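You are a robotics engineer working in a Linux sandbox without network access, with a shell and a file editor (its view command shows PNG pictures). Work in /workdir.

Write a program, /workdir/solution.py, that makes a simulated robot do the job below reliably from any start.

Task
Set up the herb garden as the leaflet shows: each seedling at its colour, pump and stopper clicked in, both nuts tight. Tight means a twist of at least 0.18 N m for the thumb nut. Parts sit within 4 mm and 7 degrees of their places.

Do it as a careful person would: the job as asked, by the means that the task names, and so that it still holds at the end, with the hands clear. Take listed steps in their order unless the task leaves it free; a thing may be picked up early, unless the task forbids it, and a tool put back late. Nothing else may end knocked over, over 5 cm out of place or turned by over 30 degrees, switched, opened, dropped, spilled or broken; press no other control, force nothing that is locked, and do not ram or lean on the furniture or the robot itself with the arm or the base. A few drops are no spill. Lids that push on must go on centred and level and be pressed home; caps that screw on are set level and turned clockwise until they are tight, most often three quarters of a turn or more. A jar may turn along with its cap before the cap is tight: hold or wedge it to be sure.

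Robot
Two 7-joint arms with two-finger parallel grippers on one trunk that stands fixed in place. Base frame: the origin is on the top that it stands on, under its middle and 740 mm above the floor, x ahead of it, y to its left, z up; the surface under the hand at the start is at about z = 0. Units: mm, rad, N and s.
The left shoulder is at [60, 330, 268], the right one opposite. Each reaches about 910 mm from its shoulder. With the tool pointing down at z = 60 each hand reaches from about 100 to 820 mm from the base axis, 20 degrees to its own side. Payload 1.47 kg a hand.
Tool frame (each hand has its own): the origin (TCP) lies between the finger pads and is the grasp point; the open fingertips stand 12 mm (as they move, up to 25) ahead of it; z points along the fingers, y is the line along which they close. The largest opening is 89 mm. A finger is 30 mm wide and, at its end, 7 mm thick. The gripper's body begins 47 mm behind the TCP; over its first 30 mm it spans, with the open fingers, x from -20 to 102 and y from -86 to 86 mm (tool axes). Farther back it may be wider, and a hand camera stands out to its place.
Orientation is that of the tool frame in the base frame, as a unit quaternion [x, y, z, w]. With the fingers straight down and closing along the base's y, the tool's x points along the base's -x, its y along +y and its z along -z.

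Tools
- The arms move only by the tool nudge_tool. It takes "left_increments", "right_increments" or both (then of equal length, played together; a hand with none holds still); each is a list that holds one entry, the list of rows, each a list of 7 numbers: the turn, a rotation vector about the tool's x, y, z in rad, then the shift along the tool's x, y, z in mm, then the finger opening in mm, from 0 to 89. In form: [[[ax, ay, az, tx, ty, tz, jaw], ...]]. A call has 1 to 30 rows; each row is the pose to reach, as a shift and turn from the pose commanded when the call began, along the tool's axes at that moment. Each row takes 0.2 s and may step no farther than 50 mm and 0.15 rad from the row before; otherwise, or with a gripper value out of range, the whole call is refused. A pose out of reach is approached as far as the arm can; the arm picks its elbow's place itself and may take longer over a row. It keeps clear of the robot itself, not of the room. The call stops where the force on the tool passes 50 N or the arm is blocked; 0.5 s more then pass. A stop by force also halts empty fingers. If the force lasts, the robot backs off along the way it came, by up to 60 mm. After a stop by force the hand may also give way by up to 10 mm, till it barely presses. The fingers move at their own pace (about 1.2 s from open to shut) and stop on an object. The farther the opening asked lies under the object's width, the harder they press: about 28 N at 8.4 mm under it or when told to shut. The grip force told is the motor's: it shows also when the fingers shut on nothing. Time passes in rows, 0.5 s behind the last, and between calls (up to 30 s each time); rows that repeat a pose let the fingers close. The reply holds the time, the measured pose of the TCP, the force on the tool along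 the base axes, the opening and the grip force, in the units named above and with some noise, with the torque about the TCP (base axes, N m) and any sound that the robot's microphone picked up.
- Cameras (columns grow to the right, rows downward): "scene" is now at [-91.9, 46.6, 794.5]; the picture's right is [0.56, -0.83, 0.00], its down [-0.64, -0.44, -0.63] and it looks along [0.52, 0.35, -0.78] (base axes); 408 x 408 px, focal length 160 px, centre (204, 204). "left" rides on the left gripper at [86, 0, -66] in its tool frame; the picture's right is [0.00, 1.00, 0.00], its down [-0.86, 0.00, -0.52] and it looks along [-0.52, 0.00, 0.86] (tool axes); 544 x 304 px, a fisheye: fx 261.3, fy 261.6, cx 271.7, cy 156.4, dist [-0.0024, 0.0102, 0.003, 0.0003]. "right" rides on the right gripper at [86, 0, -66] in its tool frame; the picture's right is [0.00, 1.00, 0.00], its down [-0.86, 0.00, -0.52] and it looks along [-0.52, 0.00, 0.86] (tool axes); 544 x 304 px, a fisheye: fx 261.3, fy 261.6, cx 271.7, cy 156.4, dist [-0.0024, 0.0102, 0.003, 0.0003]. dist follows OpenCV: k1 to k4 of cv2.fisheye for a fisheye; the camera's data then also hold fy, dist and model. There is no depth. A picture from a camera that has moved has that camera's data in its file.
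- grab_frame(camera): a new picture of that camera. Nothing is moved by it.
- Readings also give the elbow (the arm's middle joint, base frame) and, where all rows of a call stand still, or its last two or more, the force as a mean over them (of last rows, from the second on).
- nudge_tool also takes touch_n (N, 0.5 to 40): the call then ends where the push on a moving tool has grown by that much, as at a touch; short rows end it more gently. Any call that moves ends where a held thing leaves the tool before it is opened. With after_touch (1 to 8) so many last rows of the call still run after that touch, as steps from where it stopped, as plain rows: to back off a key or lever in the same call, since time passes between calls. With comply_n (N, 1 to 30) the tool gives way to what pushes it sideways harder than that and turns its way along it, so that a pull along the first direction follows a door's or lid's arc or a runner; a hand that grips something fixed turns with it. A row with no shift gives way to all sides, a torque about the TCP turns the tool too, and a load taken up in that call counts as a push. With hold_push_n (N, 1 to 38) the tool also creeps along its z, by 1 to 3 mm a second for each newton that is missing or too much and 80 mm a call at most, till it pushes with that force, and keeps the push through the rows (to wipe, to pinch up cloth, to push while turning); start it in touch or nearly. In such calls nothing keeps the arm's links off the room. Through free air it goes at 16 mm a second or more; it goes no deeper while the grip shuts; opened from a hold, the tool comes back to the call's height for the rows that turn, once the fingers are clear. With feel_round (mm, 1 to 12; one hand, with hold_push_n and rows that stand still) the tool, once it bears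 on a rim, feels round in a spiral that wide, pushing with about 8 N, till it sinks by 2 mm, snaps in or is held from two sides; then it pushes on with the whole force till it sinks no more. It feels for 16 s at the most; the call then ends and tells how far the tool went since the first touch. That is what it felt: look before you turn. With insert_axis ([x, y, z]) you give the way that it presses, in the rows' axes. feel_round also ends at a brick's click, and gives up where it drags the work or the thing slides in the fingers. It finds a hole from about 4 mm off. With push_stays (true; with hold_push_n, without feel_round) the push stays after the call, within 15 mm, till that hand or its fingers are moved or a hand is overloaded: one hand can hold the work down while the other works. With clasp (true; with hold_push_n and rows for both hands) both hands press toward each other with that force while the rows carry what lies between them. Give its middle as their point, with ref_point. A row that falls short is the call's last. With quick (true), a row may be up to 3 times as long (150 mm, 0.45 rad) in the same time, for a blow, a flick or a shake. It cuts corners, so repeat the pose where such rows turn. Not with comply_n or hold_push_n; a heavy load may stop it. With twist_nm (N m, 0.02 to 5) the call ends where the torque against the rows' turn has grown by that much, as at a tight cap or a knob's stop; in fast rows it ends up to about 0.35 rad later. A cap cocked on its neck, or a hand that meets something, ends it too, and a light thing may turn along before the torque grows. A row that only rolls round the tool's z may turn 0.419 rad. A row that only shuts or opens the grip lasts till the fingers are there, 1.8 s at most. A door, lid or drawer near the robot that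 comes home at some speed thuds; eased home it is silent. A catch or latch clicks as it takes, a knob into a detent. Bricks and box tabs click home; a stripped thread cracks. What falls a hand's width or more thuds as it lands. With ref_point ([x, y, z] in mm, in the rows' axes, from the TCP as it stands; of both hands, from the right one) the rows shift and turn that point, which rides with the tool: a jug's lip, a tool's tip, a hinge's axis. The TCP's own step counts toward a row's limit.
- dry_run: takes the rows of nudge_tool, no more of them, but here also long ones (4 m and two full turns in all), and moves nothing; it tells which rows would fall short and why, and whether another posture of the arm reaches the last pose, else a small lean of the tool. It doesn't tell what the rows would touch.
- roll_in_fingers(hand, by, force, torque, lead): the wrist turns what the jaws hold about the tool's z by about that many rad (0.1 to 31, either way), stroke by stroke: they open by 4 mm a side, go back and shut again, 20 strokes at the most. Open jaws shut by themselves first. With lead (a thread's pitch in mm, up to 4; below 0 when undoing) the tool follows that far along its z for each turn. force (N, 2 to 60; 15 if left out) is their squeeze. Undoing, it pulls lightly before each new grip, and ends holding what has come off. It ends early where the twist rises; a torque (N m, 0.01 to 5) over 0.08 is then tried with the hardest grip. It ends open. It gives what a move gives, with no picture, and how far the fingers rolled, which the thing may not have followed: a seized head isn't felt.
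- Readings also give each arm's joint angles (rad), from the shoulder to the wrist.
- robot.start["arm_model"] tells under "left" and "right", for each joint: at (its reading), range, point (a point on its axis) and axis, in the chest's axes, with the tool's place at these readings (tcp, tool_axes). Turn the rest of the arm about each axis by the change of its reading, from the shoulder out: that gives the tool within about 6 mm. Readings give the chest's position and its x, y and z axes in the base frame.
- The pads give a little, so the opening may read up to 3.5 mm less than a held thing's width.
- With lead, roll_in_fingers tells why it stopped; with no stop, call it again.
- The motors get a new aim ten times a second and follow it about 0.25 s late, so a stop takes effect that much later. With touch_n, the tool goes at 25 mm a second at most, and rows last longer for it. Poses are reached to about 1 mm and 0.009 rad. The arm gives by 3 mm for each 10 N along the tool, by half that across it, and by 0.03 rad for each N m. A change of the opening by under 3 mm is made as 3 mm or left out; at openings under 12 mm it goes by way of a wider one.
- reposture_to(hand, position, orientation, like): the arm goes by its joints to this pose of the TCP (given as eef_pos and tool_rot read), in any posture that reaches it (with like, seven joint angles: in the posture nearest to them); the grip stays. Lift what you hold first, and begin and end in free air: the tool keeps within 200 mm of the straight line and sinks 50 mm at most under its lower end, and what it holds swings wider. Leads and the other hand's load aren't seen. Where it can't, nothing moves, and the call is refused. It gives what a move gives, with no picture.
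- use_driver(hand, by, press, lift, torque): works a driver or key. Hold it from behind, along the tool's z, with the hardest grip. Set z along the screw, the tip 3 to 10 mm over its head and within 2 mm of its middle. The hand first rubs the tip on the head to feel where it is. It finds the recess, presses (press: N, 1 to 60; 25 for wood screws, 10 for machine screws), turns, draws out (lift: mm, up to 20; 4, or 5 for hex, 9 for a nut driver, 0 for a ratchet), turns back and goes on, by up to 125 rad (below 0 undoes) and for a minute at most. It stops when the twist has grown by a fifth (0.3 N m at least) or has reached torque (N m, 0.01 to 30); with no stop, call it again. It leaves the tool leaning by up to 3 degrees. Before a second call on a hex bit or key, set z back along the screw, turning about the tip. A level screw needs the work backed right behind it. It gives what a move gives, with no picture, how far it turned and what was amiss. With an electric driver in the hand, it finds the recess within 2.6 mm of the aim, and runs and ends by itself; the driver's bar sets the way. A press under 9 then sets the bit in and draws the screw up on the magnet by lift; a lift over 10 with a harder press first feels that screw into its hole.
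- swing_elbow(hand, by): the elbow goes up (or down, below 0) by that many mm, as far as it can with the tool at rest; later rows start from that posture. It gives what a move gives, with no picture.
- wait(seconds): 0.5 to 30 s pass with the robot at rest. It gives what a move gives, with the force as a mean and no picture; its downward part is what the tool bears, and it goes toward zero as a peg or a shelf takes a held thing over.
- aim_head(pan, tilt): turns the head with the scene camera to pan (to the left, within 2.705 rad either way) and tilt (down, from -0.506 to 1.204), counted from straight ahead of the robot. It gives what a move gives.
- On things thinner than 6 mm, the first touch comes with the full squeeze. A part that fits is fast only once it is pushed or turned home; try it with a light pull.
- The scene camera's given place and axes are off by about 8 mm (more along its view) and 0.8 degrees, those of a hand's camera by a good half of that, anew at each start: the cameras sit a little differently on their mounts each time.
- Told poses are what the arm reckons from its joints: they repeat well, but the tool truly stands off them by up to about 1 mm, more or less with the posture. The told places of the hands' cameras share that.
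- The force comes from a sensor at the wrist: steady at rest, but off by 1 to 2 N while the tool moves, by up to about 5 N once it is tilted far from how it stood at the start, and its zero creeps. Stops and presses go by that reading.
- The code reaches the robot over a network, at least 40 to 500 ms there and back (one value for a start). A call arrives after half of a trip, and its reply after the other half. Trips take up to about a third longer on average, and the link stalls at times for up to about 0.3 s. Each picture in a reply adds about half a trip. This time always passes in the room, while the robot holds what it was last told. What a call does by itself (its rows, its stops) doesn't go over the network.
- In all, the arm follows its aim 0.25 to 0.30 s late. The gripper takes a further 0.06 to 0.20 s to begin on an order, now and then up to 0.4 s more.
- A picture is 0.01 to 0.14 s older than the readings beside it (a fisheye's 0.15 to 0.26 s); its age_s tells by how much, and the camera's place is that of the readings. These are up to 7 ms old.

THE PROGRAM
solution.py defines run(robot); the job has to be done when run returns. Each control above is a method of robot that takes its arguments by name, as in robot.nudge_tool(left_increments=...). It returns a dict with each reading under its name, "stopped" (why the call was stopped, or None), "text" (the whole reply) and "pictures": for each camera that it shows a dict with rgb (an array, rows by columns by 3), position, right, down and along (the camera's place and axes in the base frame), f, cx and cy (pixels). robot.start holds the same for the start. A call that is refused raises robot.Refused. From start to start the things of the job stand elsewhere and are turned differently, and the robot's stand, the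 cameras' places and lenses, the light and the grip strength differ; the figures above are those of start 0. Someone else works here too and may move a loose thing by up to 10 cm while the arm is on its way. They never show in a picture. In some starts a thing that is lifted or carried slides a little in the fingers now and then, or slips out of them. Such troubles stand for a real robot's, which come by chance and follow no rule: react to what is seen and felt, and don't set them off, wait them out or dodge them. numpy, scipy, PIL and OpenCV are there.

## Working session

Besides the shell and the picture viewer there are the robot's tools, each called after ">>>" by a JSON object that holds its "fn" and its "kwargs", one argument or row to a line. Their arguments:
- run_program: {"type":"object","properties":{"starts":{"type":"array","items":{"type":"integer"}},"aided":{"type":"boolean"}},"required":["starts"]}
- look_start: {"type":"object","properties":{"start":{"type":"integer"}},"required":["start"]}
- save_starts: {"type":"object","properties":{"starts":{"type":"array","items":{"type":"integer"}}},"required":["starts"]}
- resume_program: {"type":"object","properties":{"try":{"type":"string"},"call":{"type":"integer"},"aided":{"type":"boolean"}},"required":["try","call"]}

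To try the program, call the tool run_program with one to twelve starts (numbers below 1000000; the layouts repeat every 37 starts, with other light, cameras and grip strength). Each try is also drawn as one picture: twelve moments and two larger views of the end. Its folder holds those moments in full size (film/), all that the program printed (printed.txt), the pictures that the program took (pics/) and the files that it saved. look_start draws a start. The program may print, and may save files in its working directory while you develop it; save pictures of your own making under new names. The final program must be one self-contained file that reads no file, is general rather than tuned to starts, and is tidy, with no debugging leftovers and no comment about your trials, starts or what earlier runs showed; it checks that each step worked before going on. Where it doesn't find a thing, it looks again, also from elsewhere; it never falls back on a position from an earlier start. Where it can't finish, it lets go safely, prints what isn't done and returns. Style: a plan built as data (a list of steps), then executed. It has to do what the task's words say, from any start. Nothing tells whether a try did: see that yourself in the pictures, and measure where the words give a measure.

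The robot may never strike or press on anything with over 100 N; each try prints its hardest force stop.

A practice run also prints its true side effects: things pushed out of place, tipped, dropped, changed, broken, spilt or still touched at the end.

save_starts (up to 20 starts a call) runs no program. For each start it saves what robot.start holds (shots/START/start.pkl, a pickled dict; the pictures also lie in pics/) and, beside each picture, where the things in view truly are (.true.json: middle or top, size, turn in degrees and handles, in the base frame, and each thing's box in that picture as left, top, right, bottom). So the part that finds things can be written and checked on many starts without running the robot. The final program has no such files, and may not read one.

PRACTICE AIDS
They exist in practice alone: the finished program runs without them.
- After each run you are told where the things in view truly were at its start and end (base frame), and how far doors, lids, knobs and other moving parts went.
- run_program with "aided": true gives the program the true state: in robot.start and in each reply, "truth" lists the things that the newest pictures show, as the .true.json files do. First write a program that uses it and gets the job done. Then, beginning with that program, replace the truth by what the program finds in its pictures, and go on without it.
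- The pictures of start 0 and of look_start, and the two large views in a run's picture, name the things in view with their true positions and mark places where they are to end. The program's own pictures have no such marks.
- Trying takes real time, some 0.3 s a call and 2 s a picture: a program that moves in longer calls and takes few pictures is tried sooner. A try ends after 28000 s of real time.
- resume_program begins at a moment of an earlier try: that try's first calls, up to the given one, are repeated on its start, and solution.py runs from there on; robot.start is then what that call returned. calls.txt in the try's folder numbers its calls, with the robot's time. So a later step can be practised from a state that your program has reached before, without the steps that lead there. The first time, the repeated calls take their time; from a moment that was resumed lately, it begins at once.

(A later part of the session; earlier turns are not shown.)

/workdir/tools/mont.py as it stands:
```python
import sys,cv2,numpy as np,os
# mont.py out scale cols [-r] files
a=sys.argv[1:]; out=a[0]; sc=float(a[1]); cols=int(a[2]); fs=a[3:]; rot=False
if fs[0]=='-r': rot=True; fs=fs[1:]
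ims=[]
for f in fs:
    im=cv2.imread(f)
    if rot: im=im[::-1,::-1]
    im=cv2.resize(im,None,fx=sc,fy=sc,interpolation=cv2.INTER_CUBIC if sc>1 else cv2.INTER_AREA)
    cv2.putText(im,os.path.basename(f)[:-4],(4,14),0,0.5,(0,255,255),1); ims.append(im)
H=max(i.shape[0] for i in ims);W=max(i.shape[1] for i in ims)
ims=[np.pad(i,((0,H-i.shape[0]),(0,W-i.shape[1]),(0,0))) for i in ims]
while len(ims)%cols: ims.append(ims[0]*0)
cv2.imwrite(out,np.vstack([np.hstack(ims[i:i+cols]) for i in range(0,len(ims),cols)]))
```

>>> {"fn": "run_program", "kwargs": {
  "starts": [3],
  "aided": true
}}

```text
start 3: the program ran to its end; ended at 121 s after 74 calls; force stops 0; side effects: none; picture: runs/006_start3/film.png
truly, at the start (base frame, mm): herb garden tank middle [241.0, 78.0, 35.0], turned 120.0 degrees; planting deck middle [346.0, 347.0, 26.0], turned 1.0 degrees; net basket middle [58.0, -195.0, 26.0], turned -93.0 degrees; basil seedling middle [352.0, -355.0, 47.0], turned -90.0 degrees; net basket middle [394.0, -471.0, 26.0], turned -167.0 degrees; thyme seedling middle [244.0, -355.0, 47.0], turned -90.0 degrees; net basket middle [168.0, -217.0, 26.0], turned 27.0 degrees; mint seedling middle [515.0, -468.0, 43.0], turned 132.0 degrees; net basket middle [580.0, -257.0, 26.0], turned 104.0 degrees; sage seedling middle [292.0, -257.0, 43.0], turned 125.0 degrees; lamp post middle [352.0, 450.0, 115.0], turned -85.0 degrees; lamp post middle [416.0, 456.0, 115.0], turned -85.0 degrees; grow lamp middle [434.0, 89.0, 22.0], turned -90.0 degrees; water pump middle [308.0, -150.0, 17.0], turned -31.0 degrees; thumb nut middle [480.0, -142.0, 10.0], turned -75.0 degrees; thumb nut middle [397.0, -159.0, 10.0], turned -21.0 degrees
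truly, at the end (base frame, mm): herb garden tank middle [241.0, 78.0, 35.0], turned 120.0 degrees; planting deck middle [346.0, 347.0, 26.0], turned 1.0 degrees; net basket middle [58.0, -195.0, 26.0], turned -93.0 degrees; basil seedling middle [352.0, -355.0, 47.0], turned -90.0 degrees; net basket middle [394.0, -471.0, 26.0], turned -167.0 degrees; thyme seedling middle [244.0, -355.0, 47.0], turned -90.0 degrees; net basket middle [168.0, -217.0, 26.0], turned 27.0 degrees; mint seedling middle [515.0, -468.0, 43.0], turned 132.0 degrees; net basket middle [580.0, -257.0, 26.0], turned 104.0 degrees; sage seedling middle [292.0, -257.0, 43.0], turned 125.0 degrees; lamp post middle [352.0, 450.0, 115.0], turned -85.0 degrees; lamp post middle [416.0, 456.0, 115.0], turned -85.0 degrees; grow lamp middle [434.0, 89.0, 22.0], turned -90.0 degrees; water pump middle [308.0, -150.0, 17.0], turned -31.0 degrees; thumb nut middle [480.0, -142.0, 10.0], turned -75.0 degrees; thumb nut middle [397.0, -159.0, 10.0], turned -21.0 degrees
3.4 -40.7 107. ] [0.859, 0.524, -0.204, 1.67, 0.286, 1.176, -2.602]
lamp_b2 want [411.3 -40.  106. ] at [411.4 -39.5 105.9] [1.187, 0.22, -0.33, 2.222, -0.248, 0.557, -2.075]
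deck_1 want [346.  243.9 203.6] at [345.9 244.5 203.7] [0.625, -0.569, -0.25, 2.608, -0.236, 1.138, -1.044]
deck_2 want [290.  320.1 123. ] at [289.6 319.8 123.2] [0.442, -0.792, -0.368, 2.965, -0.414, 0.995, -1.155]
deck_3 want [420.  320.1 123. ] at [420.9 321.2 122.9] [0.565, -0.22, -0.503, 2.573, -0.274, 0.787, -1.295]
post_1 want [384.  423.7 288.7] at [384.8 424.2 288.2] [0.504, -0.588, -0.436, 2.37, -0.588, 1.398, -1.306]
post_2 want [384.  491.9 284.1] at [384.9 491.7 283.9] [0.764, -0.597, -1.223, 2.061, -0.052, 1.504, -1.906]
deck_4 want [346.  384.8 299.1] at [346.4 385.6 298.6] [0.538, -0.78, -0.831, 2.34, -0.005, 1.457, -1.677]
deck_5 want [232.1 347.  124.9] at [230.9 345.  125.3] [0.998, -1.89, -0.976, 3.011, -1.011, 1.96, -2.258]
post_3 want [249.9 450.  155.3] at [249.4 440.9 153.5] [0.112, -2.016, -1.03, 3.117, -1.075, 1.639, -3.056]
pump_1 want [ 346.9 -150.    76.1] at [ 347.5 -150.    76.3] [-1.499, -0.703, 1.812, 2.204, 0.768, 1.489, 2.962]
pump_2 want [ 292.5 -150.    86.1] at [ 300.9 -150.2   84.9] [-0.447, -1.04, 1.299, 2.815, 1.157, 1.018, 3.028]
pump_3 want [ 300.3 -163.4   86.1] at [ 300.9 -150.    84.8] [-0.449, -1.04, 1.299, 2.815, 1.157, 1.018, 3.026]
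nut_1 want [ 405.1 -159.    72.2] at [ 405.5 -159.4   72.7] [-1.124, -0.838, 1.569, 2.459, 1.056, 1.023, 2.847]
nut_2 want [ 436.  -159.    59.1] at [ 434.9 -159.1   59.9] [-1.84, -0.902, 1.963, 1.883, 0.819, 1.593, 2.892]
stop_1 want [ 344.1 -193.    72.2] at [ 344.6 -192.7   71.2] [-0.747, -0.597, 1.292, 2.721, 0.853, 0.81, 1.922]
sage_1 want [ 254.9 -257.   130. ] at [ 274.3 -254.9  159.2] [-0.407, -1.478, 0.808, 3.004, 0.866, 1.379, 2.826]
sage_2 want [ 330.9 -257.   149.1] at [ 330.9 -256.4  149.3] [-1.335, -0.62, 1.395, 2.325, 0.524, 1.578, 2.813]
rack_1 want [ 338.6 -355.   169.1] at [ 338.  -355.2  169.1] [-1.515, -0.555, 1.328, 2.309, 0.346, 1.546, 2.662]
rack_2 want [ 287.8 -321.4  150.2] at [ 298.1 -328.4  154.7] [-1.466, -1.937, 0.995, 2.717, 1.103, 2.096, 3.025]
bask_1 want [ 433.  -471.    99.1] at [ 432.5 -469.7   98.9] [-2.286, -1.389, 1.538, 1.885, 0.911, 1.817, 2.058]
bask_2 want [ 364.7 -471.   103.7] at [ 364.5 -472.   103.4] [-1.464, -0.719, 1.075, 2.838, 1.281, 0.792, 1.717]
mint_1 want [ 477.9 -468.   125. ] at [ 478.6 -468.   125.4] [-1.77, -0.579, 1.421, 2.503, 1.192, 0.724, 1.932]
```

```bash
cd /workdir; d=runs/006_start3; grep -v '^$' $d/printed.txt | head -14; python3 tools/mont.py pics/m.png 1.7 2 $d/v_tank*.png $d/v_lamp_all.png;  python3 tools/mont.py pics/m2.png 1.7 2 $d/v_deck*.png $d/v_post*.png; python3 tools/mont.py pics/m3.png 1.7 2 $d/v_pump*.png $d/v_nut*.png $d/v_stop*.png $d/v_lamp_b*.png;  python3 tools/mont.py pics/m4.png 1.7 2 $d/v_sage*.png $d/v_rack*.png $d/v_bask*.png $d/v_mint*.png
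```

```text
tank_all want [274.2  97.1 259.1] at [274.3  96.7 258.6] [0.487, -0.351, 0.003, 2.334, 0.456, 1.475, -2.243]
tank_a want [209.7 210.  139.1] at [209.5 210.7 138.8] [0.37, -0.579, -0.131, 2.843, 0.319, 1.285, -2.501]
tank_b want [339.7 -15.1 139.1] at [339.8 -15.5 140.4] [0.6, 0.182, 0.063, 2.117, 0.545, 1.131, -2.265]
tank_b2 want [302.1 -59.9 147.7] at [302.3 -60.  147.3] [0.885, 0.075, 0.204, 2.204, -0.25, 0.887, -1.367]
tank_b3 want [314.5 -50.2 149.3] at [314.7 -50.  149.6] [0.759, 0.058, 0.223, 2.217, -0.016, 0.864, -3.025]
tank_a3 want [176.4 188.3 149.3] at [176.6 188.5 150. ] [0.531, -1.162, 0.368, 3.026, 0.349, 1.276, -0.82]
tank_a2 want [152.1 199.9 147.7] at [152.5 199.9 148.1] [0.958, -1.311, 0.271, 3.1, 0.087, 1.342, -1.607]
lamp_all want [472.3  89.  219.1] at [471.7  89.6 219.4] [0.675, 0.466, -0.339, 1.463, 0.325, 1.752, -2.84]
lamp_a want [452.3 220.  107.2] at [451.9 219.5 107.2] [0.639, 0.173, -0.408, 2.185, 0.147, 1.066, -3.005]
lamp_b want [452.3 -40.  107.2] at [453.4 -40.7 107. ] [0.859, 0.524, -0.204, 1.67, 0.286, 1.176, -2.602]
lamp_b2 want [411.3 -40.  106. ] at [411.4 -39.5 105.9] [1.187, 0.22, -0.33, 2.222, -0.248, 0.557, -2.075]
deck_1 want [346.  243.9 203.6] at [345.9 244.5 203.7] [0.625, -0.569, -0.25, 2.608, -0.236, 1.138, -1.044]
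deck_2 want [290.  320.1 123. ] at [289.6 319.8 123.2] [0.442, -0.792, -0.368, 2.965, -0.414, 0.995, -1.155]
deck_3 want [420.  320.1 123. ] at [420.9 321.2 122.9] [0.565, -0.22, -0.503, 2.573, -0.274, 0.787, -1.295]
```

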